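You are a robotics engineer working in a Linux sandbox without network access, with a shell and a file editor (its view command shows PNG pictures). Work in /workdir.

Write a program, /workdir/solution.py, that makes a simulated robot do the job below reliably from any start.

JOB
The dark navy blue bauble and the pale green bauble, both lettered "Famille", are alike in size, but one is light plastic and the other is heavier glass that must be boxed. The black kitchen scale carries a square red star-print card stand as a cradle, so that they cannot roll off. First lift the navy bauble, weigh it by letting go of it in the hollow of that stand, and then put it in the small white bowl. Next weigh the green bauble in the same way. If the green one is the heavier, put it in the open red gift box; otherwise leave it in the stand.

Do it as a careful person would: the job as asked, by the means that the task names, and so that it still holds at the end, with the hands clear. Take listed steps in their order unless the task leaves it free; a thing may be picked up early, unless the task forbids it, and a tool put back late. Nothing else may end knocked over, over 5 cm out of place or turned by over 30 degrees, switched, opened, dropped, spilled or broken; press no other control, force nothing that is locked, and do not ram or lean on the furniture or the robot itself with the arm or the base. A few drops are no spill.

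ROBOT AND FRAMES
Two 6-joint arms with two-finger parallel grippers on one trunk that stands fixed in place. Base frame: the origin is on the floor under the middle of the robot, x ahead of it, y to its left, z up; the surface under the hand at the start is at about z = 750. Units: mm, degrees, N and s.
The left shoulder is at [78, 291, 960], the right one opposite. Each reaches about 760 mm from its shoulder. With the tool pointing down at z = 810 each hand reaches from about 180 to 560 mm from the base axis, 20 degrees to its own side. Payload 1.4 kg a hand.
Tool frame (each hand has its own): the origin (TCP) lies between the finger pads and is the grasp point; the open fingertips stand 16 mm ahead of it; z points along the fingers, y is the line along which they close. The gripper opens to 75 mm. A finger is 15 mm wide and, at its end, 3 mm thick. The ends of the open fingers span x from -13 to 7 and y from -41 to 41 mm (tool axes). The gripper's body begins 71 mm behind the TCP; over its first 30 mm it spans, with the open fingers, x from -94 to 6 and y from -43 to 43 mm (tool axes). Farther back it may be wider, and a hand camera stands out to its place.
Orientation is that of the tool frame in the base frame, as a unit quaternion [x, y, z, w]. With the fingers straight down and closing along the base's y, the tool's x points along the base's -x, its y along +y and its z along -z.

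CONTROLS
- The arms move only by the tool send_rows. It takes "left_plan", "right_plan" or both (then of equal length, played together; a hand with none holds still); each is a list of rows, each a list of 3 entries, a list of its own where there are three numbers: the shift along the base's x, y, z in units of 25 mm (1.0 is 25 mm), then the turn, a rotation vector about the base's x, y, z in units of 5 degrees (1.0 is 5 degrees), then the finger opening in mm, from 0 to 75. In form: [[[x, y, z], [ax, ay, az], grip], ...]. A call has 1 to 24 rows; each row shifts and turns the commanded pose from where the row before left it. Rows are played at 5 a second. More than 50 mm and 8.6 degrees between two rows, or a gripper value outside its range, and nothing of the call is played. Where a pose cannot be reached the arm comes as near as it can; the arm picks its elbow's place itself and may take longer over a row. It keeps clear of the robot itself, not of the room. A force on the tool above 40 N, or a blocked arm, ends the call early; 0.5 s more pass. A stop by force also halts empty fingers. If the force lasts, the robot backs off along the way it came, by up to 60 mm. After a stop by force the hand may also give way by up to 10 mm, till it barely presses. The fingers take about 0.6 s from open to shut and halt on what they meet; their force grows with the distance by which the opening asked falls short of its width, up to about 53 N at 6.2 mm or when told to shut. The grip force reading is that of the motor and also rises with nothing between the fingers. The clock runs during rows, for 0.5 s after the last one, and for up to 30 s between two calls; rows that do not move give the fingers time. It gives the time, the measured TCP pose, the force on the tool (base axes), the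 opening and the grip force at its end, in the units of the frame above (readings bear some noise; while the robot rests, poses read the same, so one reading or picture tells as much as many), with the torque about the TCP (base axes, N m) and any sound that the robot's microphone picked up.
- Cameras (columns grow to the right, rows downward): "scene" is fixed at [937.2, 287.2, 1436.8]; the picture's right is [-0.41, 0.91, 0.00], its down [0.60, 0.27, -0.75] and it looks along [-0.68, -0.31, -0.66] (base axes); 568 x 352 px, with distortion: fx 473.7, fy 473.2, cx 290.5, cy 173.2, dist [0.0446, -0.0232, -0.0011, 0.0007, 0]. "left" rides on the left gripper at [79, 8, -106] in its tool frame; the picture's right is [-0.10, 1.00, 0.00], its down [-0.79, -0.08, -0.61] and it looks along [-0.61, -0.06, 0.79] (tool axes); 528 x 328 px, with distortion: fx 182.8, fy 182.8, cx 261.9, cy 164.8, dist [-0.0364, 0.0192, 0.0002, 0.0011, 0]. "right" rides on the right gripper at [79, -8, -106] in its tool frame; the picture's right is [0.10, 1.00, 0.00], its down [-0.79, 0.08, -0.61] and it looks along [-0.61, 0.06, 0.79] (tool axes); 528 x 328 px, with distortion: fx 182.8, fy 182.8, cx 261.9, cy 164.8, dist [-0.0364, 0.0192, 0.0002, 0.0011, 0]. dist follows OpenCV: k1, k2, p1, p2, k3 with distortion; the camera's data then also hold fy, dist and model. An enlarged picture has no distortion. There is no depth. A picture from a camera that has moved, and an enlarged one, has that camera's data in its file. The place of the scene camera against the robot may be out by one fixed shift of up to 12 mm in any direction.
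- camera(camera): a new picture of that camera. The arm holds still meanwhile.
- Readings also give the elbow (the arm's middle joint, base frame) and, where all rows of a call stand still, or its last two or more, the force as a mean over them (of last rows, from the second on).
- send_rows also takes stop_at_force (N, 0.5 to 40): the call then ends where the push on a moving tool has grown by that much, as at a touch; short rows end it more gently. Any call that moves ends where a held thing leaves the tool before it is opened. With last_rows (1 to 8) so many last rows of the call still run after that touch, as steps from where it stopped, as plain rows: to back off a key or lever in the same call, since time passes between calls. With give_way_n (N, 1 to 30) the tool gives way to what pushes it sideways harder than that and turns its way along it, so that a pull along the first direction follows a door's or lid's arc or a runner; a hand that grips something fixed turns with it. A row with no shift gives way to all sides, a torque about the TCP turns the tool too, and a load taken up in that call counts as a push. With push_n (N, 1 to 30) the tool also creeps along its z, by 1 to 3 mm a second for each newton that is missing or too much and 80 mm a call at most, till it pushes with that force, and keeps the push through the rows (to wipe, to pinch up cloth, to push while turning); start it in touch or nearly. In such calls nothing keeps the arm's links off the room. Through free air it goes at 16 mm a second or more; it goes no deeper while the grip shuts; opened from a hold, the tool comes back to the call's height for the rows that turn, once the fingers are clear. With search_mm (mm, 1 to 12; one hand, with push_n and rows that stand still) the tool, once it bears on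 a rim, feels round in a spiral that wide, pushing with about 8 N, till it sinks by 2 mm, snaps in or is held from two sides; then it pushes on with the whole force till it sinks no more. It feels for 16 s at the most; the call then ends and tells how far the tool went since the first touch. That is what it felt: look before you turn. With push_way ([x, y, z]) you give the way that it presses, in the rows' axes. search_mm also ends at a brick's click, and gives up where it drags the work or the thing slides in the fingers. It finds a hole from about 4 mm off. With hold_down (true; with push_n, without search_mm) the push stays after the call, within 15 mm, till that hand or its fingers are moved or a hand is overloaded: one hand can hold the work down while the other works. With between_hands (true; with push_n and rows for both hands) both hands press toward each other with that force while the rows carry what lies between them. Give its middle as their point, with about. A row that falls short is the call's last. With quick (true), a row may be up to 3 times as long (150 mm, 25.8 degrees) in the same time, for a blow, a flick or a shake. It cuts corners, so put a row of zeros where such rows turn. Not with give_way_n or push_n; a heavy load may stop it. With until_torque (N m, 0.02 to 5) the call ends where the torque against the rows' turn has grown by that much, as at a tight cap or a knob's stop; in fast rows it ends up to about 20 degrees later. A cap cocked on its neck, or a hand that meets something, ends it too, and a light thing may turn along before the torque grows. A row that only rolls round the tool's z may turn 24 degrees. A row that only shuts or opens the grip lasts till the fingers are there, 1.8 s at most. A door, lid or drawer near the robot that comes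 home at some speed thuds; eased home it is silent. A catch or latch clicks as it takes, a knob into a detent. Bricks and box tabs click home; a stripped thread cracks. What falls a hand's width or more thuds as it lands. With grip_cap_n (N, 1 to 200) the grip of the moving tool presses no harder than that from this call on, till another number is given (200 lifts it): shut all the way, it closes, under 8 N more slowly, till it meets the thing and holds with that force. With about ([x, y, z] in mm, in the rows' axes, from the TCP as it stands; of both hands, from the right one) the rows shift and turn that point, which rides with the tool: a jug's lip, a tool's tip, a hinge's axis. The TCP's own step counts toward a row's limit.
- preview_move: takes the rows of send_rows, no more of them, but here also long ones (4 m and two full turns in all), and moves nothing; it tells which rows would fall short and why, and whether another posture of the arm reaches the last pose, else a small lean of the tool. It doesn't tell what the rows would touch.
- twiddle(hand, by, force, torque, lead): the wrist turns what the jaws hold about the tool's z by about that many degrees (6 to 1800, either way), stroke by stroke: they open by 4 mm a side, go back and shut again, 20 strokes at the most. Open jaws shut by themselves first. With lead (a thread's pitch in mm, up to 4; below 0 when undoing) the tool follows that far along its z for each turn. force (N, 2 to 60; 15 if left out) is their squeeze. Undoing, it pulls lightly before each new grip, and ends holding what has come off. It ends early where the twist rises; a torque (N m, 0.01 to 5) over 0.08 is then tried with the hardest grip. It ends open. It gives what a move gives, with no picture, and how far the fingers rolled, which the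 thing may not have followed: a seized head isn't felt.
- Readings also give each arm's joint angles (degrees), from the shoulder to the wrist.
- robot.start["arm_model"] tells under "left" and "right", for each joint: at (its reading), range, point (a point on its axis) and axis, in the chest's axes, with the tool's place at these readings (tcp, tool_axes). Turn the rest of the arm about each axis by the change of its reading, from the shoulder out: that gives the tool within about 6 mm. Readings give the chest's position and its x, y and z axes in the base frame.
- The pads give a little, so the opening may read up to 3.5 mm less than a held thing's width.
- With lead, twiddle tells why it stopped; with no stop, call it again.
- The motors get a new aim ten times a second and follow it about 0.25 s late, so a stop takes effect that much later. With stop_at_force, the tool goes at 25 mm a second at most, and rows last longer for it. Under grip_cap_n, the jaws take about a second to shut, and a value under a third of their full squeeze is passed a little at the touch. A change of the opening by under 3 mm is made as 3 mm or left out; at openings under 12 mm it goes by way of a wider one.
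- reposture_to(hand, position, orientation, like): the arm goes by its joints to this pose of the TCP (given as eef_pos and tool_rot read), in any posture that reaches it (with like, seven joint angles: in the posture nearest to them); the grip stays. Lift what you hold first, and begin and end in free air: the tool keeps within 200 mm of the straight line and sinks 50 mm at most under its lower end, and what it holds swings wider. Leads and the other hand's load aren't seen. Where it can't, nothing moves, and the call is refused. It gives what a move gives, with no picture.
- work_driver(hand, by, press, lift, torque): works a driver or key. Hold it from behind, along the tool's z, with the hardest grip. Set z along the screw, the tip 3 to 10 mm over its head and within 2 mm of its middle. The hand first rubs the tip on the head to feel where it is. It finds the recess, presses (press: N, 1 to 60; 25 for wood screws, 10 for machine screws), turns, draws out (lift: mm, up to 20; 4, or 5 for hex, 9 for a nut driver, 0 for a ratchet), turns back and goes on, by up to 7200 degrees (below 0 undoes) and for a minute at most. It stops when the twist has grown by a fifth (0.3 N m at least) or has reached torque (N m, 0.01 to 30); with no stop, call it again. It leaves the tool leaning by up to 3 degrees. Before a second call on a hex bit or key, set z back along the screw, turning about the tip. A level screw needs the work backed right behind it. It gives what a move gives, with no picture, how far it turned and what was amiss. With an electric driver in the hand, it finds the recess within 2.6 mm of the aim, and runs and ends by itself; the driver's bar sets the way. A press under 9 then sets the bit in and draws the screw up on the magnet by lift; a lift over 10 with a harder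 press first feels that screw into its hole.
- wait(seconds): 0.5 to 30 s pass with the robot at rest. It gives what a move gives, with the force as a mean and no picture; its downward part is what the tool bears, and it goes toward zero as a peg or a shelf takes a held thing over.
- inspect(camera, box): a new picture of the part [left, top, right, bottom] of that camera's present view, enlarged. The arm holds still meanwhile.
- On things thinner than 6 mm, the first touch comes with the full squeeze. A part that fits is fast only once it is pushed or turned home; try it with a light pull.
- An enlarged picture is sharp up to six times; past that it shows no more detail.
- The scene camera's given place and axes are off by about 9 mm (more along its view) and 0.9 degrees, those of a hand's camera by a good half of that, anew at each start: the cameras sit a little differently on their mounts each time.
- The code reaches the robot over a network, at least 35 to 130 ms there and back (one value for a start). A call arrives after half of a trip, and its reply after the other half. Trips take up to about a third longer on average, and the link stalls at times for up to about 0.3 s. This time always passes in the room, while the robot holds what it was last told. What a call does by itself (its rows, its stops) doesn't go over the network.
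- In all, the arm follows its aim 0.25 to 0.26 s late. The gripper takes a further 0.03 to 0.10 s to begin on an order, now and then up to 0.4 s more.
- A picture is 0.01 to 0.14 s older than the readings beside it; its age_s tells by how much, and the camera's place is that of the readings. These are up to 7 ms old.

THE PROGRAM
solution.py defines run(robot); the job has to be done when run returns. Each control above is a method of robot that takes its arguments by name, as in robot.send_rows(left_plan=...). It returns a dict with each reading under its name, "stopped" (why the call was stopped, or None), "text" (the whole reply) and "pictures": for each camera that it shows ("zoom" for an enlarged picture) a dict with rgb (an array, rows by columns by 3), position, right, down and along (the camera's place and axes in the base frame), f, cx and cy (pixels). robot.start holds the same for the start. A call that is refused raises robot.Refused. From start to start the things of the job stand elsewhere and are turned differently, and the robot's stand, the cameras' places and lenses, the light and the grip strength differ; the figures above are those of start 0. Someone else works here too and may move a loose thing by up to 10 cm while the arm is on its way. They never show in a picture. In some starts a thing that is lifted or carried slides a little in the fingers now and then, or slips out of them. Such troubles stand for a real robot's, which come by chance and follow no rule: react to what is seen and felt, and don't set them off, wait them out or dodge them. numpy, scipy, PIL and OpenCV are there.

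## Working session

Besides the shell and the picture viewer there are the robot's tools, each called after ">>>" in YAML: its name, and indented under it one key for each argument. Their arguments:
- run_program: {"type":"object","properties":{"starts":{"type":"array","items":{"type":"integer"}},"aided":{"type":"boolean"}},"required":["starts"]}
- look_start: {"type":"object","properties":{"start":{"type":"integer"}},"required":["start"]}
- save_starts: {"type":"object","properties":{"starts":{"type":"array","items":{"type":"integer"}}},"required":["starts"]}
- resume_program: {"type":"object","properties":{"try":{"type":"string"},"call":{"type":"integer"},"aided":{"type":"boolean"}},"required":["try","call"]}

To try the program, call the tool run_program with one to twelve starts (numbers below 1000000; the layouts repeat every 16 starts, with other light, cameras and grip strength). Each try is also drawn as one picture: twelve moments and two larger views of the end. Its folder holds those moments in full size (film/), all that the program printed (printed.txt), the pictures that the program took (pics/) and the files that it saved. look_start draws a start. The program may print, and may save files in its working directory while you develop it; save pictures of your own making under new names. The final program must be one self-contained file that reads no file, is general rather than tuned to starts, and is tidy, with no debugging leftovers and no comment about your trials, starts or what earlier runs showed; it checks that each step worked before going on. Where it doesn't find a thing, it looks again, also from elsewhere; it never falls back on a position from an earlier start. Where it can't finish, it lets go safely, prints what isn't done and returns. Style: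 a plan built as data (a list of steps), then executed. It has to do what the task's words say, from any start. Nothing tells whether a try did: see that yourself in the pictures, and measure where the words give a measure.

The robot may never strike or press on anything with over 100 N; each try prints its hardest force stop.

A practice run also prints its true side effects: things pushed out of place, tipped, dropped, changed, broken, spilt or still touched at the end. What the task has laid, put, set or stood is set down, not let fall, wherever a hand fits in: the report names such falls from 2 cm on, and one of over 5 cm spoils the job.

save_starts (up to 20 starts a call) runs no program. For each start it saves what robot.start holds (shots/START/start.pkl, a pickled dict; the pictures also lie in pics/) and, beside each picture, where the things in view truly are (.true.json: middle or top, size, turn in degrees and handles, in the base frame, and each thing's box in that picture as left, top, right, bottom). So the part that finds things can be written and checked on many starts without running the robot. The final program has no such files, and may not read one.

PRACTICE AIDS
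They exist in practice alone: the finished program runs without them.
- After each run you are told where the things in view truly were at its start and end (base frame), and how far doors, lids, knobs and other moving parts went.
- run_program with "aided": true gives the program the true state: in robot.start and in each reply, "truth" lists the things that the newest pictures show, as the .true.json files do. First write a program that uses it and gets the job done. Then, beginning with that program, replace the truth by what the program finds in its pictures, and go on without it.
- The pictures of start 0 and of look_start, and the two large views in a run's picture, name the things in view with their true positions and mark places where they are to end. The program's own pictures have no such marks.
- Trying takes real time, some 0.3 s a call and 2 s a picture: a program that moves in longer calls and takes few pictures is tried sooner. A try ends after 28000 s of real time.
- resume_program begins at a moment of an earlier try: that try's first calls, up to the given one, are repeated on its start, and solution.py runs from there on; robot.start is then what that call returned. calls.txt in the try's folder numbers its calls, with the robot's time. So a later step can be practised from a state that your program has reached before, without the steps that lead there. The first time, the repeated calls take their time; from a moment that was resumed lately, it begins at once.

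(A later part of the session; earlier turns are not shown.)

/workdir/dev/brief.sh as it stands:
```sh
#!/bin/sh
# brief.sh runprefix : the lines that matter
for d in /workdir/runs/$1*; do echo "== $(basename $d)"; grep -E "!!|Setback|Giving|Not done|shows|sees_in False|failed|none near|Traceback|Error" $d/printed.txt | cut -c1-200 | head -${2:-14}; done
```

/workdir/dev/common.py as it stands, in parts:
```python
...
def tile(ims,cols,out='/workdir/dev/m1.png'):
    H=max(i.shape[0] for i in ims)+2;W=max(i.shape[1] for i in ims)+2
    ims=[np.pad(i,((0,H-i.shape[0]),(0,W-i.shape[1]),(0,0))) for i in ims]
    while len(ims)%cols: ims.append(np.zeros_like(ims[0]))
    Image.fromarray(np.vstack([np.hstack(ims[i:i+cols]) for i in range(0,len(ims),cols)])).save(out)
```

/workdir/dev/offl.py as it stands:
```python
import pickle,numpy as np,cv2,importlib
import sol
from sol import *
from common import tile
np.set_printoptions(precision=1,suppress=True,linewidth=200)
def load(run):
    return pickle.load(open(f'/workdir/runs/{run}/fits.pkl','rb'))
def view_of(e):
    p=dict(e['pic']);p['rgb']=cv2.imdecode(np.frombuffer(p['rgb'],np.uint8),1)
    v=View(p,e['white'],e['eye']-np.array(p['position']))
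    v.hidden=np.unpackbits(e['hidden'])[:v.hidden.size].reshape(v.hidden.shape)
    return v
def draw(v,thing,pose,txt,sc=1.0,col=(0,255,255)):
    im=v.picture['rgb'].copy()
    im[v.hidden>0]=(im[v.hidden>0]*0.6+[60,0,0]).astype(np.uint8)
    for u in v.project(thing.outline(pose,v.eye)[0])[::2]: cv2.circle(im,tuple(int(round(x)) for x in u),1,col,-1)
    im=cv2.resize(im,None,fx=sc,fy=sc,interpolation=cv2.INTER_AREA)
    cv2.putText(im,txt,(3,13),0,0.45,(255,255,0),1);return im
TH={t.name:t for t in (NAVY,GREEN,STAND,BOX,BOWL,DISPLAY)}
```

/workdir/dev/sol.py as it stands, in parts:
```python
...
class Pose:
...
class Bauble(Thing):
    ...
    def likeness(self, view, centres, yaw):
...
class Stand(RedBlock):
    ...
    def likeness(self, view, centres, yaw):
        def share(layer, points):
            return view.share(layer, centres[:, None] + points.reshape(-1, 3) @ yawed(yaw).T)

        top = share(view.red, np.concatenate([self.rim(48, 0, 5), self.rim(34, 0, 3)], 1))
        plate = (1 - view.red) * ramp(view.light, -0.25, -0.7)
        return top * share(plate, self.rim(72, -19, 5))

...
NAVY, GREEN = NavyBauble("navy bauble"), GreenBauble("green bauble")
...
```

```bash
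cd /workdir && dev/brief.sh 024 12; grep -h "grasp" runs/024_start[37]/printed.txt runs/024_start10/printed.txt | sed 's/fit.*sup/sup/' | tr -s ' ' | paste - - - | cut -c1-200; grep -h "fingers" runs/024_start7/printed.txt | tr -s ' ' | sed 's/fingers //g' | cut -c1-330 | head -12
```

```text
== 024_start10
With the navy bauble the scale shows 24 g.
With the green bauble the scale shows 28 g.
== 024_start14
With the navy bauble the scale shows 24 g.
   [180] spot green bauble: none near (array([626.,   2., 802.]),)
   [183] spot green bauble: none near (array([ 300., -220.,  795.]),)
   [187] spot green bauble: none near (array([300., -60., 795.]),)
   [190] spot green bauble: none near (array([300., 100., 795.]),)
   [193] spot green bauble: none near (array([300., 280., 795.]),)
   [197] spot green bauble: none near (array([ 450., -220.,  795.]),)
   [200] spot green bauble: none near (array([450., -60., 795.]),)
   [204] spot green bauble: none near (array([450., 100., 795.]),)
   [207] spot green bauble: none near (array([450., 280., 795.]),)
   [211] spot green bauble: none near (array([ 590., -220.,  795.]),)
   [214] spot green bauble: none near (array([590., -60., 795.]),)
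== 024_start3
With the navy bauble the scale shows 24 g.
With the green bauble the scale shows 28 g.
== 024_start7
With the navy bauble the scale shows 24 g.
Setback while trying to lay the green bauble in the stand: the hand cannot be lined up with the green bauble.
With the green bauble the scale shows 28 g.
 grasp [-5.7 -0. 2.8] sup 1.00 gap 59.2 ff 8.9	 grasp [-5.8 0.4 2.7] sup 1.00 gap 59.2 ff 9.0	 grasp [-6.2 0.1 2.6] sup 1.00 gap 59.2 ff 9.6
 grasp [-6.8 0.1 3.1] sup 1.00 gap 59.2 ff 9.0	 grasp [-4.1 -0.3 5.2] sup 1.00 gap 59.2 ff 7.4	 grasp [-4.2 -0.1 5. ] sup 1.00 gap 59.2 ff 7.3
 grasp [-4.3 -0.5 5.1] sup 1.00 gap 59.2 ff 7.3	 grasp [-4.1 -0.7 5.1] sup 1.00 gap 59.2 ff 7.2	 grasp [-5.4 0.8 5.7] sup 1.00 gap 59.2 ff 6.7
 grasp [-7.3 1.5 7.6] sup 1.00 gap 59.2 ff 6.7	 grasp [-6.6 0.9 5.2] sup 1.00 gap 59.2 ff 7.0	 grasp [-6.2 0.6 4.1] sup 1.00 gap 59.2 ff 6.6
 grasp [-4. 0.9 5.2] sup 1.00 gap 59.2 ff 7.2	 grasp [-3.6 1.6 6. ] sup 1.00 gap 59.2 ff 6.5	 grasp [-2.8 -0.9 3.2] sup 1.00 gap 59.2 ff 6.4
 grasp [-1.8 0.5 6.1] sup 1.00 gap 59.3 ff 6.3	 grasp [-2. 1.3 6.2] sup 1.00 gap 59.3 ff 6.6	 grasp [-1.6 0.7 6.1] sup 1.00 gap 59.3 ff 6.8
 grasp [-1.6 0.9 6.3] sup 1.00 gap 59.3 ff 6.4	 grasp [-4.6 0.2 5.3] sup 1.00 gap 59.3 ff 7.3	 grasp [-4.4 -0.4 5.5] sup 1.00 gap 59.3 ff 6.8
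 grasp [-4.9 0.2 5.5] sup 1.00 gap 59.3 ff 7.1	 grasp [-4.7 0.2 5.6] sup 1.00 gap 59.3 ff 6.6	 grasp [-3.9 0.9 6.3] sup 1.00 gap 59.3 ff 6.4
 grasp [-6.9 1.3 9. ] sup 1.00 gap 59.3 ff 6.8	 grasp [-5.2 1.8 7.2] sup 1.00 gap 59.3 ff 7.2	 grasp [-5.3 1.6 7.9] sup 1.00 gap 59.3 ff 6.7
 grasp [-3.6 0.8 4.7] sup 1.00 gap 59.3 ff 5.6	 grasp [-3.2 1.1 5.7] sup 1.00 gap 59.3 ff 5.5	 grasp [-5.2 0.7 6.1] sup 1.00 gap 59.3 ff 5.5
 grasp [-3.2 0.1 6.5] sup 1.00 gap 59.3 ff 6.5	 grasp [-3.4 0.6 6.3] sup 1.00 gap 59.3 ff 6.7	 grasp [-2.7 0.4 6.2] sup 1.00 gap 59.3 ff 6.5
 grasp [-2.8 0.3 6.2] sup 1.00 gap 59.3 ff 7.0	 grasp [-5.1 -0.3 5. ] sup 1.00 gap 58.9 ff 56.0	 grasp [-5.1 -0.1 4.8] sup 1.00 gap 58.9 ff 55.2
 grasp [-5.3 -0.1 5.1] sup 1.00 gap 58.9 ff 56.0	 grasp [-5.4 -0.2 5.2] sup 1.00 gap 58.9 ff 56.1	 grasp [-1.5 0.4 4.2] sup 1.00 gap 59.3 ff 7.0
 grasp [-3.4 -0.3 8.3] sup 1.00 gap 59.3 ff 7.6	 grasp [-3.3 0.9 6.9] sup 1.00 gap 59.3 ff 7.1	 grasp [-4.6 2.1 9.2] sup 1.00 gap 59.3 ff 7.4
 grasp [-2.5 0.7 7.4] sup 1.00 gap 59.3 ff 7.1	 grasp [-1.8 1.3 7.3] sup 1.00 gap 59.3 ff 7.0	 grasp [-0.6 -0. 5.6] sup 1.00 gap 59.3 ff 6.7
 66.9 -> 66.0/0.1 61.4 -> 61.9/0.1 59.2 -> 59.3/6.3
 75.0 -> 74.9/0.0
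 66.9 -> 66.0/0.0 61.4 -> 61.9/0.0 59.2 -> 59.3/7.3
 67.0 -> 67.3/0.1
 66.9 -> 66.0/0.0 61.4 -> 61.9/0.1 59.2 -> 59.3/6.4
 75.0 -> 74.9/0.1
 66.9 -> 66.3/0.1 61.4 -> 62.1/0.1 59.2 -> 59.3/5.6
 62.5 -> 62.4/0.2
```

```bash
cd /workdir && awk '/survey green/{f=1} f' runs/024_start14/printed.txt | tr -s ' ' | sed 's/fingers //g' | cut -c1-170 | head -34
```

```text
 survey green bauble [626. 2. 802.]
 posture right [562.9 -31.7 802. ] (28, 30)
 [180] spot green bauble: none near (array([626., 2., 802.]),)
 posture right [ 300. -220. 795.] (18, 14)
 [183] spot green bauble: none near (array([ 300., -220., 795.]),)
 posture left [300. -60. 795.] (-56, 14)
 [187] spot green bauble: none near (array([300., -60., 795.]),)
 posture left [300. 100. 795.] (-40, 14)
 [190] spot green bauble: none near (array([300., 100., 795.]),)
 posture left [300. 280. 795.] (-20, 14)
 [193] spot green bauble: none near (array([300., 280., 795.]),)
 posture right [ 450. -220. 795.] (12, 14)
 [197] spot green bauble: none near (array([ 450., -220., 795.]),)
 posture right [450. -60. 795.] (32, 14)
 [200] spot green bauble: none near (array([450., -60., 795.]),)
 posture left [450. 100. 795.] (-27, 14)
 [204] spot green bauble: none near (array([450., 100., 795.]),)
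 posture left [450. 280. 795.] (-3, 14)
 [207] spot green bauble: none near (array([450., 280., 795.]),)
 posture right [ 590. -220. 795.] (9, 24)
 [211] spot green bauble: none near (array([ 590., -220., 795.]),)
 posture right [579.3 -64.9 795. ] (24, 30)
 [214] spot green bauble: none near (array([590., -60., 795.]),)
 posture right [515. 43.4 795. ] (37, 30)
 [217] spot green bauble: none near (array([590., 100., 795.]),)
 posture left [590. 280. 795.] (-2, 22)
 [221] spot green bauble: none near (array([590., 280., 795.]),)
Setback while trying to lay the green bauble in the stand: the green bauble is nowhere to be seen.
 survey green bauble [626. 2. 802.]
 posture right [562.9 -31.7 802. ] (28, 30)
 [226] spot green bauble: none near (array([626., 2., 802.]),)
 posture right [ 300. -220. 795.] (18, 14)
 [229] spot green bauble: none near (array([ 300., -220., 795.]),)
 posture left [300. -60. 795.] (-56, 14)
```

```bash
cd /workdir && grep -h "fingers" runs/024_start10/printed.txt runs/024_start3/printed.txt runs/024_start14/printed.txt | tr -s ' ' | sed 's/fingers //g' | cut -c1-330 | grep -v "^ 75\|^ 67.0\|^ 62.5"; grep -B5 -A8 -m1 "ff 56" runs/024_start10/printed.txt | tr -s ' '| cut -c1-170
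```

```text
 66.9 -> 65.9/0.0 61.4 -> 62.0/0.0 59.2 -> 59.3/6.5
 66.9 -> 65.9/0.0 61.4 -> 63.2/0.2 59.2 -> 59.7/3.9 67.4 -> 67.5/0.1 61.4 -> 61.6/0.1 59.2 -> 58.9/56.0
 66.9 -> 65.9/0.0 61.4 -> 62.0/0.0 59.2 -> 59.3/7.0
 66.9 -> 65.9/0.1 61.4 -> 62.0/0.0 59.2 -> 59.3/7.1
 66.9 -> 66.1/0.0 61.4 -> 62.9/0.0 59.2 -> 59.4/2.6 67.4 -> 67.6/0.1 61.4 -> 61.5/0.0 59.2 -> 59.2/8.9
 66.9 -> 66.1/0.1 61.4 -> 62.1/0.0 59.2 -> 59.2/7.4
 66.9 -> 66.1/0.1 61.4 -> 62.1/0.1 59.2 -> 59.2/6.7
 66.9 -> 66.1/0.1 61.4 -> 62.1/0.0 59.2 -> 59.2/7.2
 66.9 -> 66.3/0.1 61.4 -> 62.4/0.0 59.2 -> 59.7/1.8 67.4 -> 67.9/0.1 61.4 -> 60.8/0.0 59.2 -> 60.8/0.1 67.8 -> 67.9/0.0 61.3 -> 62.0/0.0 59.1 -> 59.3/7.1
 66.9 -> 65.9/0.0 61.4 -> 62.0/0.0 59.2 -> 59.7/3.7 67.4 -> 67.5/0.1 61.4 -> 60.5/0.0 59.2 -> 60.5/0.1 67.8 -> 67.5/0.1 61.3 -> 60.5/0.1 59.1 -> 60.5/0.1 66.8 -> 66.7/0.2 61.3 -> 62.8/0.1 59.1 -> 59.7/4.4
 glide [ 7.1 4. -34.2] -> [-6 -3 23] [-3 -2 12] [1 0 0] lead [-0.8 2.1 -5. ]
 [92 90.0] track l navy baub [331.9 86.3 811.1] sup 1.00 tool [-5.1 -0.3 28.6] true [331. 84. 815.]
 glide [ 5.5 2.6 -20.2] -> [-3 -2 10] [-1 0 0] lead [-0.1 2.8 -4.9]
 [95 92.9] track l navy baub [332.1 85.5 811.7] sup 1.00 tool [-4.4 -1.1 6.8] true [331. 84. 815.]
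 fingers 66.9 -> 65.9/0.0 fingers 61.4 -> 63.2/0.2 fingers 59.2 -> 59.7/3.9 fingers 67.4 -> 67.5/0.1 fingers 61.4 -> 61.6/0.1 fingers 59.2 -> 58.9/56.0
 grasp [-5.1 -0.3 5. ] fit [-5.1 -0.3 5. ] sup 1.00 gap 58.9 ff 56.0
 glide [ 0. 0. 48.] -> [ -4 4 -45] [ 1 0 -25] [ 0 0 -12] [1 0 0] lead [ 2.8 -0.7 6.3]
 grasp [-5.1 -0.1 4.8] fit [-5.1 -0.1 4.8] sup 1.00 gap 58.9 ff 55.2
 posture left [383. 224. 798.5] (30, 14)
 [112 111.4] spot l white bow [363.4 241. 792.5] sup 0.99 off [ 19.9 -11.3 108.3] true [ 20. -10. 105.5] at [365. 238. 798.5]
 posture left [363.3 241.1 787.5] (30, 14)
 [116 113.2] spot l white bow [363.9 240.3 792.2] sup 1.00 off [ -2.2 4.9 107. ] true [ 1. 5. 105.5] at [365. 238. 798.5]
 glide [ 2.2 -4.9 -61. ] -> [ 0 4 53] [-1 3 29] [-1 2 15] [1 0 0] lead [-1.3 -1.5 -3.3]
 grasp [-5.3 -0.1 5.1] fit [-5.3 -0.1 5.1] sup 1.00 gap 58.9 ff 56.0
```

```bash
cd /workdir/dev && python - <<'E'
from offl import *
import glob,json
from PIL import Image
L=load('024_start14');ims=[]
for e in L:
    if 176<=e['call']<=180 and e['pic']['f']<400 or e['call']==214:
        v=view_of(e);print(e['call'],e['thing'],e['start'][0],e['pose'][0],round(e['sup'],2),GREEN.likeness(v,e['start'][0][None],0))
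        im=draw(v,GREEN,Pose(*e['pose']),str(e['call']))
        last=im
ims=[np.array(Image.open(f).convert('RGB')) for c in (180,214) for f in glob.glob(f'/workdir/runs/024_start14/pics/{c}_*.png')]
print(len(ims)); tile(ims,2)
E
```

```text
180 green bauble [638.   2. 802.] [653.8  11.2 794.1] 0.57 [0.9]
180 green bauble [653.8  11.2 794.1] [655.2  11.5 793. ] 0.59 [0.9]
214 green bauble [644.   6. 802.] [650.9   8.7 798.6] 0.56 [0.9]
214 green bauble [650.9   8.7 798.6] [651.3   8.9 798.3] 0.55 [0.8]
0Traceback (most recent call last):
  File "<stdin>", line 11, in <module>
  File "/workdir/dev/common.py", line 25, in tile
    H=max(i.shape[0] for i in ims)+2;W=max(i.shape[1] for i in ims)+2
      ~~~^^^^^^^^^^^^^^^^^^^^^^^^^
ValueError: max() iterable argument is empty
```

```bash
cd /workdir && wc -l dev/sol.py && sed -n 1,420p dev/sol.py
```

```text
1106 dev/sol.py
"""Weigh the navy and the green bauble in the stand on the scale, and put each where it belongs.

The scene camera tells roughly where things are. The hand cameras then measure each thing against
the fingers, or against the bauble in them, because the arms' own readings are not exact enough.
Lengths are in mm and angles in degrees; places are in the base frame unless said otherwise.
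"""
import re
from dataclasses import dataclass
from typing import Callable

import cv2
import numpy as np
from scipy.ndimage import gaussian_filter1d
from scipy.spatial.transform import Rotation

TABLE = 750.0
WORK_AREA = ((170.0, -340.0), (780.0, 440.0))
TRAVEL_HEIGHT = 905.0
RADIUS = 30.0
UP = np.array([0.0, 0.0, 1.0])


class Setback(Exception):
    """A step did not work out, and may be tried again."""


class Mishap(Exception):
    """Something has happened that trying again cannot mend."""


# ---------------------------------------------------------------- geometry

def length(v):
    return float(np.linalg.norm(v))


def unit(v):
    return v / np.maximum(np.linalg.norm(v, axis=-1, keepdims=True), 1e-9)


def ramp(x, zero, one):
    """0 at `zero`, 1 at `one`, straight in between and flat beyond."""
    return np.clip((x - zero) / (one - zero), 0.0, 1.0)


def wrapped(degrees):
    return (degrees + 180.0) % 360.0 - 180.0


def bearing(v):
    return float(np.degrees(np.arctan2(v[1], v[0])))


def yawed(degrees):
    return Rotation.from_euler("z", degrees, degrees=True).as_matrix()


def circle(count, radius=1.0):
    a = np.arange(count) * 2 * np.pi / count
    return radius * np.column_stack([np.cos(a), np.sin(a), np.zeros(count)])


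def lattice(xs, ys, zs):
    return np.stack(np.meshgrid(xs, ys, zs, indexing="ij"), -1).reshape(-1, 3).astype(float)


def across(rays):
    """Two unit vectors square to each ray and to each other."""
    first = unit(np.cross(rays, [0.31, 0.95, 0.05]))
    return first, np.cross(unit(rays), first)


@dataclass(frozen=True)
class Pose:
    at: np.ndarray
    axes: np.ndarray

    def to_base(self, points):
        return self.at + np.asarray(points) @ self.axes.T

    def to_local(self, points):
        return (np.asarray(points) - self.at) @ self.axes

    def shifted(self, by):
        return Pose(self.at + by, self.axes)

    @property
    def yaw(self):
        return bearing(self.axes[:, 0])


# ---------------------------------------------------------------- pictures

def white_of(picture):
    """The colour that white has in this camera, green being 1."""
    rgb = picture["rgb"].reshape(-1, 3).astype(float)
    rgb = rgb[rgb.max(1) < 250]
    white = np.median(rgb[rgb.min(1) >= np.percentile(rgb.min(1), 85)], axis=0)
    return white / white[1]


class View:
    """A picture that is read at points of the base frame."""

    def __init__(self, picture, white, shift=0.0):
        self.picture = picture
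        self.eye = np.asarray(picture["position"], float) + shift
        self.axes = np.array([picture["right"], picture["down"], picture["along"]], float)
        self.rgb = cv2.GaussianBlur((picture["rgb"] / white).astype(np.float32), (0, 0), 0.7)
        soft = np.log(cv2.GaussianBlur(self.rgb, (0, 0), 1.2) + 6)
        self.warm = soft[..., 0] - soft[..., 1]
        self.cool = soft[..., 2] - soft[..., 1]
        self.red = ramp(self.warm, 0.3, 0.55)
        self.light = soft.mean(2) - np.percentile(soft.mean(2), 97)
        self.rough = cv2.blur(np.abs(cv2.Laplacian(soft.mean(2), cv2.CV_32F)), (3, 3))
        self.hidden = np.zeros(self.light.shape, np.uint8)
        self.size = np.array(self.light.shape[::-1])

    def project(self, points):
        local = ((points - self.eye) @ self.axes.T).astype(np.float32)
        depth = np.maximum(local[..., 2], 1.0)
        x, y = np.clip(local[..., 0] / depth, -3, 3), np.clip(local[..., 1] / depth, -3, 3)
        pic = self.picture
        if "dist" in pic:
            k1, k2, p1, p2 = (float(k) for k in pic["dist"][:4])
            r2 = np.minimum(x * x + y * y, 3.2)
            gain = 1 + r2 * (k1 + k2 * r2)
            x, y = (x * gain + 2 * p1 * x * y + p2 * (r2 + 2 * x * x),
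                    y * gain + 2 * p2 * x * y + p1 * (r2 + 2 * y * y))
        return np.stack([pic["cx"] + pic["f"] * x, pic["cy"] + pic.get("fy", pic["f"]) * y], -1)

    def read(self, layer, points):
        """The layer's values at the points; NaN where they are out of sight."""
        layer = layer.astype(np.float32)
        layer[self.hidden > 0] = np.nan
        pixels = self.project(points).reshape(-1, 2).astype(np.float32)
        count = len(pixels)
        pixels = np.pad(pixels, ((0, -count % 1024), (0, 0))).reshape(-1, 1024, 2)
        values = cv2.remap(layer, pixels, None, cv2.INTER_LINEAR, borderValue=(np.nan,) * 4)
        return values.reshape((-1,) + layer.shape[2:])[:count].reshape(points.shape[:-1] + layer.shape[2:])

    def share(self, layer, points, weights=1.0):
        """Mean of a layer over each row of points; what is out of sight counts half, as zero."""
        values = self.read(layer, points)
        weights = np.broadcast_to(weights, values.shape)
        total = (weights * np.where(np.isfinite(values), 1.0, 0.5)).sum(-1)
        return (weights * np.nan_to_num(values)).sum(-1) / np.maximum(total, 1e-6)

    def box_around(self, point, half):
        """The part of the picture within `half` mm of the point, as inspect takes it."""
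        pixels = min(half * self.picture["f"] / length(point - self.eye) + 8, 140)
        middle = np.clip(self.project(point), pixels, self.size - pixels)
        return [int(edge) for edge in (*(middle - pixels), *(middle + pixels))]

    def hide(self, points):
        """Leave out the part of the picture that the points span."""
        cv2.fillConvexPoly(self.hidden, cv2.convexHull(np.round(self.project(points)).astype(np.int32)), 1)

    def hide_bauble(self, centre):
        first, second = across(centre - self.eye)
        ring = circle(24, RADIUS + 3.5)
        self.hide(centre + ring[:, :1] * first + ring[:, 1:2] * second)

    def hide_hand(self, tool, gap):
        inner, outer = gap / 2 - 1.5, gap / 2 + 2
        finger = np.array([(9, inner, 18), (9, outer + 3, 18), (-9, inner, 18), (9, outer + 13, -20),
                           (9, outer + 30, -50), (-75, inner, -45), (9, inner, -60)])
        for part in (finger, finger * [1, -1, 1], lattice((-96, 9), (-75, 75), (-60, -100))):
            self.hide(tool.to_base(part))


# ---------------------------------------------------------------- things
#
# A thing tells how well a picture suits it at given places (likeness), where its outline runs
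# (outline: points and outward normals), and what an outline looks like (edge: from colours
# along the normals).

def slope(profiles, step):
    """Change of the colours over 1 mm along each normal."""
    return np.gradient(gaussian_filter1d(profiles, 0.35 / step, axis=1), step, axis=1)


def segment(start, end, outward, eye, spacing=3.0):
    count = max(2, int(length(end - start) / spacing))
    points = start + np.linspace(0.06, 0.94, count)[:, None] * (end - start)
    normals = unit(np.cross(end - start, points - eye))
    return points, normals * np.sign(normals @ outward)[:, None]


def joined(parts):
    return tuple(np.concatenate(column) for column in zip(*parts))


class Thing:
    yaws = (0.0,)
    turns = (0.0, 0.0, 0.0)
    least_likeness = 0.3
    least_support = 0.5
    spacing = 6.0
    extent = 90.0

    def shows(self, view, pose):
        """Whether more than the outline speaks for the thing being there."""
        return True


class Holder(Thing):
    """Takes a bauble. The heights are those of the bauble's middle over the holder's origin."""
    stages = ()         # heights at which the hand is lined up on the way in
    release = 0.0       # the height at which it lets go
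    clear_view = 0.0    # from this height up, the holder hides nothing of the held bauble
    rest = 0.0          # the height at which the bauble lies
    room = (0.0, 0.0)   # how far from there, sideways and up, it still counts as inside
    opening = 75.0      # how far the fingers may open inside
    deepest = -np.inf   # how low the TCP may go before the fingers, which thicken upward, jam

    def headings(self, pose):
        """The headings with which the fingers fit in; None for any."""
        return None

    def contains(self, pose, centre):
        offset = pose.to_local(centre) - self.rest * UP
        return length(offset[:2]) < self.room[0] and abs(offset[2]) < self.room[1]


class Bauble(Thing):
    heights = (TABLE + 52.0,)
    least_support = 0.8
    extent = 45.0

    def __init__(self, name):
        self.name = name

    def likeness(self, view, centres, yaw):
        first, second = across(centres - view.eye)

        def disc(rings):
            flat = np.concatenate(rings)
            return centres[:, None] + flat[:, :1] * first[:, None] + flat[:, 1:2] * second[:, None]

        colour = self.colour(view)
        inside = view.share(colour, disc([circle(6, 8), circle(12, 17), circle(18, 24)]))
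        return inside - view.share(colour, disc([circle(24, 39)]))

    def shows(self, view, pose):
        lying = TABLE + RADIUS - 20 < pose.at[2] < TABLE + RADIUS + 65
        return lying and self.likeness(view, pose.at[None], 0.0)[0] >= self.least_likeness

    def outline(self, pose, eye):
        ray = pose.at - eye
        first, second = across(ray)
        lean = RADIUS / length(ray)
        ring = circle(120)
        normals = np.sqrt(1 - lean ** 2) * (ring[:, :1] * first + ring[:, 1:2] * second) - lean * unit(ray)
        return pose.at + RADIUS * normals, normals


class NavyBauble(Bauble):
    def colour(self, view):
        hue = ramp(view.cool, 0.06, 0.13) * ramp(view.warm, -0.19, -0.13) * ramp(view.warm, 0.08, 0.0)
        return hue * ramp(view.light, -0.8, -1.15)

    def edge(self, profiles, step):
        change = slope(profiles, step)
        level = profiles.mean(2) + 12
        return np.maximum(change.mean(2), 0) / level * 6 + np.maximum(change[..., 0] - change[..., 2], 0) / level * 8


class GreenBauble(Bauble):
    def colour(self, view):
        return ramp(view.warm, -0.02, -0.07) * ramp(view.warm, -0.5, -0.35) * ramp(view.cool, -0.03, -0.1)

    def edge(self, profiles, step):
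        change = slope(profiles, step)
        level = profiles.mean(2) + 20
        greyer = np.maximum(change[..., 0] + change[..., 2] - 2 * change[..., 1], 0)
        return (np.abs(change.mean(2)) * 5 + greyer * 7) / level


class RedBlock(Holder):
    """A square block; its origin is the middle of its top."""
    yaws = tuple(np.arange(-45.0, 45.0, 15.0))
    turns = (3.0, 3.0, 10.0)
    spacing = 8.0
    SIDES = np.array([[1.0, 0, 0], [0, 1.0, 0], [-1.0, 0, 0], [0, -1.0, 0]])

    def edge(self, profiles, step):
        excess = profiles[..., 0] - profiles[..., 1]
        redness = np.nan_to_num(excess / (profiles[..., 0] + profiles[..., 1] + 20))
        beyond = np.minimum(np.arange(profiles.shape[1]) + round(2.5 / step), profiles.shape[1] - 1)
        return np.maximum(-slope(excess, step), 0) / 10 * ramp(redness[:, beyond], 0.3, 0.18)

    def rim(self, half, z, count):
        along = np.linspace(-0.8, 0.8, count)[:, None] * half
        return np.array([half * side + along * np.cross(UP, side) + z * UP for side in self.SIDES])

    def faces_seen(self, local_eyes):
        return local_eyes @ self.SIDES.T - self.half

    def wall_outline(self, pose, eye):
        """The lower and upright edges of the red walls that face the eye."""
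        seen = self.faces_seen(pose.to_local(eye)) > 3
        parts = []
        for i in np.flatnonzero(seen):
            side, along = self.SIDES[i], np.cross(UP, self.SIDES[i])
            ends = [self.half * (side + sign * along) for sign in (-1, 1)]
            foot = -self.depth * UP
            parts.append(segment(*pose.to_base([ends[0] + foot, ends[1] + foot]), pose.axes @ -UP, eye))
            for end, sign in zip(ends, (-1, 1)):
                if not seen[(i + sign) % 4]:
                    parts.append(segment(*pose.to_base([end, end + foot]), pose.axes @ (sign * along), eye))
        return parts, seen

    def top_edge(self, pose, eye, i, half, sign):
        side, along = self.SIDES[i], np.cross(UP, self.SIDES[i])
        ends = pose.to_base([half * (side - along), half * (side + along)])
        return segment(*ends, pose.axes @ (sign * side), eye)


class Stand(RedBlock):
    name = "red card stand"
    half, depth = 54.5, 21.0
    heights = (TABLE + 41.0,)
    stages, release, clear_view = (56.0, 40.0, 31.0), 29.0, 35.0
    rest, room = 24.0, (10.0, 14.0)

    def likeness(self, view, centres, yaw):
        def share(layer, points):
            return view.share(layer, centres[:, None] + points.reshape(-1, 3) @ yawed(yaw).T)

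        top = share(view.red, np.concatenate([self.rim(48, 0, 5), self.rim(34, 0, 3)], 1))
        plate = (1 - view.red) * ramp(view.light, -0.25, -0.7)
        return top * share(plate, self.rim(72, -19, 5))

    def outline(self, pose, eye):
        parts, seen = self.wall_outline(pose, eye)
        return joined(parts + [self.top_edge(pose, eye, i, self.half, 1) for i in np.flatnonzero(~seen)])


class GiftBox(RedBlock):
    name = "gift box"
    half, depth = 50.5, 72.0
    heights = (TABLE + 72.0,)
    stages, release, clear_view = (46.0, 12.0, -10.0), -26.0, 40.0
    rest, room, opening, deepest = -38.0, (45.0, 30.0), 62.5, -20.0

    def headings(self, pose):
        return [pose.yaw + turn for turn in (0, 90, 180, 270)]

    def likeness(self, view, centres, yaw):
        turn = yawed(yaw)

        def share(layer, points, weights=1.0):
            return view.share(layer, centres[:, None] + points.reshape(-1, 3) @ turn.T, weights)

        walls = np.concatenate([self.rim(self.half, z, 4) for z in (-10, -34, -58)], 1)
        facing = np.repeat(np.maximum(self.faces_seen((view.eye - centres) @ turn), 0), walls.shape[1], 1)
        lining = ramp(np.hypot(view.warm - 0.05, view.cool), 0.22, 0.12) * ramp(view.light, -1.9, -1.4) \
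            * ramp(view.rough, 0.08, 0.04)
        opening = share(lining, np.concatenate([self.rim(41, 0, 4), self.rim(20, 0, 2)], 1))
        paper = np.maximum(view.red, ramp(view.cool, -0.3, -0.5))
        before = share(view.red, self.rim(66, -72, 12), facing)
        return share(paper, walls, facing) * opening - 0.7 * before

    def outline(self, pose, eye):
        parts, _ = self.wall_outline(pose, eye)
        return joined(parts + [self.top_edge(pose, eye, i, self.half - 1.2, -1) for i in range(4)])


class Bowl(Holder):
    """Its origin is the middle of its rim."""
    name = "white bowl"
    rim = 49.2
    heights = (TABLE + 48.5,)
    turns = (3.0, 3.0, 0.0)
    spacing = 3.0
    least_likeness = 0.2
    stages, release, clear_view = (46.0, 14.0), -5.0, 10.0
    rest, room, opening = -14.5, (32.0, 20.0), 67.0

    def likeness(self, view, centres, yaw):
        grey = np.log(view.rgb.mean(2) + 10)
        china = ramp(view.light, -1.2, -0.8) * ramp(np.hypot(view.warm, view.cool), 0.2, 0.12) \
            * ramp(view.rough, 0.05, 0.025)
        plain = view.share(china, centres[:, None] + np.concatenate([circle(4, 15), circle(8, 34)]))
        kept = plain > 0.4
        score = np.zeros(len(centres))
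        if kept.any():
            outward = circle(32)
            ring = centres[kept][:, None] + self.rim * outward

            def step(direction):
                change = view.read(grey, ring + 2 * direction) - view.read(grey, ring - 2 * direction)
                return ramp(np.abs(np.nan_to_num(change)), 0.0, 0.07)

            score[kept] = plain[kept] * (step(outward) - step(np.cross(UP, outward))).mean(1)
        return score

    def outline(self, pose, eye):
        outward = circle(120) @ pose.axes.T
        points = pose.at + self.rim * outward
        normals = unit(np.cross(np.cross(pose.axes[:, 2], outward), points - eye))
        return points, normals * np.sign((normals * outward).sum(1))[:, None]

    def edge(self, profiles, step):
        change = slope(profiles, step).mean(2) / (profiles.mean(2) + 10)
        return np.maximum(change, -0.3 * change) * 30


class Display(Thing):
    """The scale's pale green display; its long side is x."""
    name = "scale's display"
    half = np.array([30.0, 12.5, 0.0])
    heights = (TABLE + 23.0,)
    yaws = tuple(np.arange(0.0, 180.0, 15.0))
    turns = (3.0, 3.0, 10.0)
    spacing = 4.0
    extent = 45.0

    def likeness(self, view, centres, yaw):
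```

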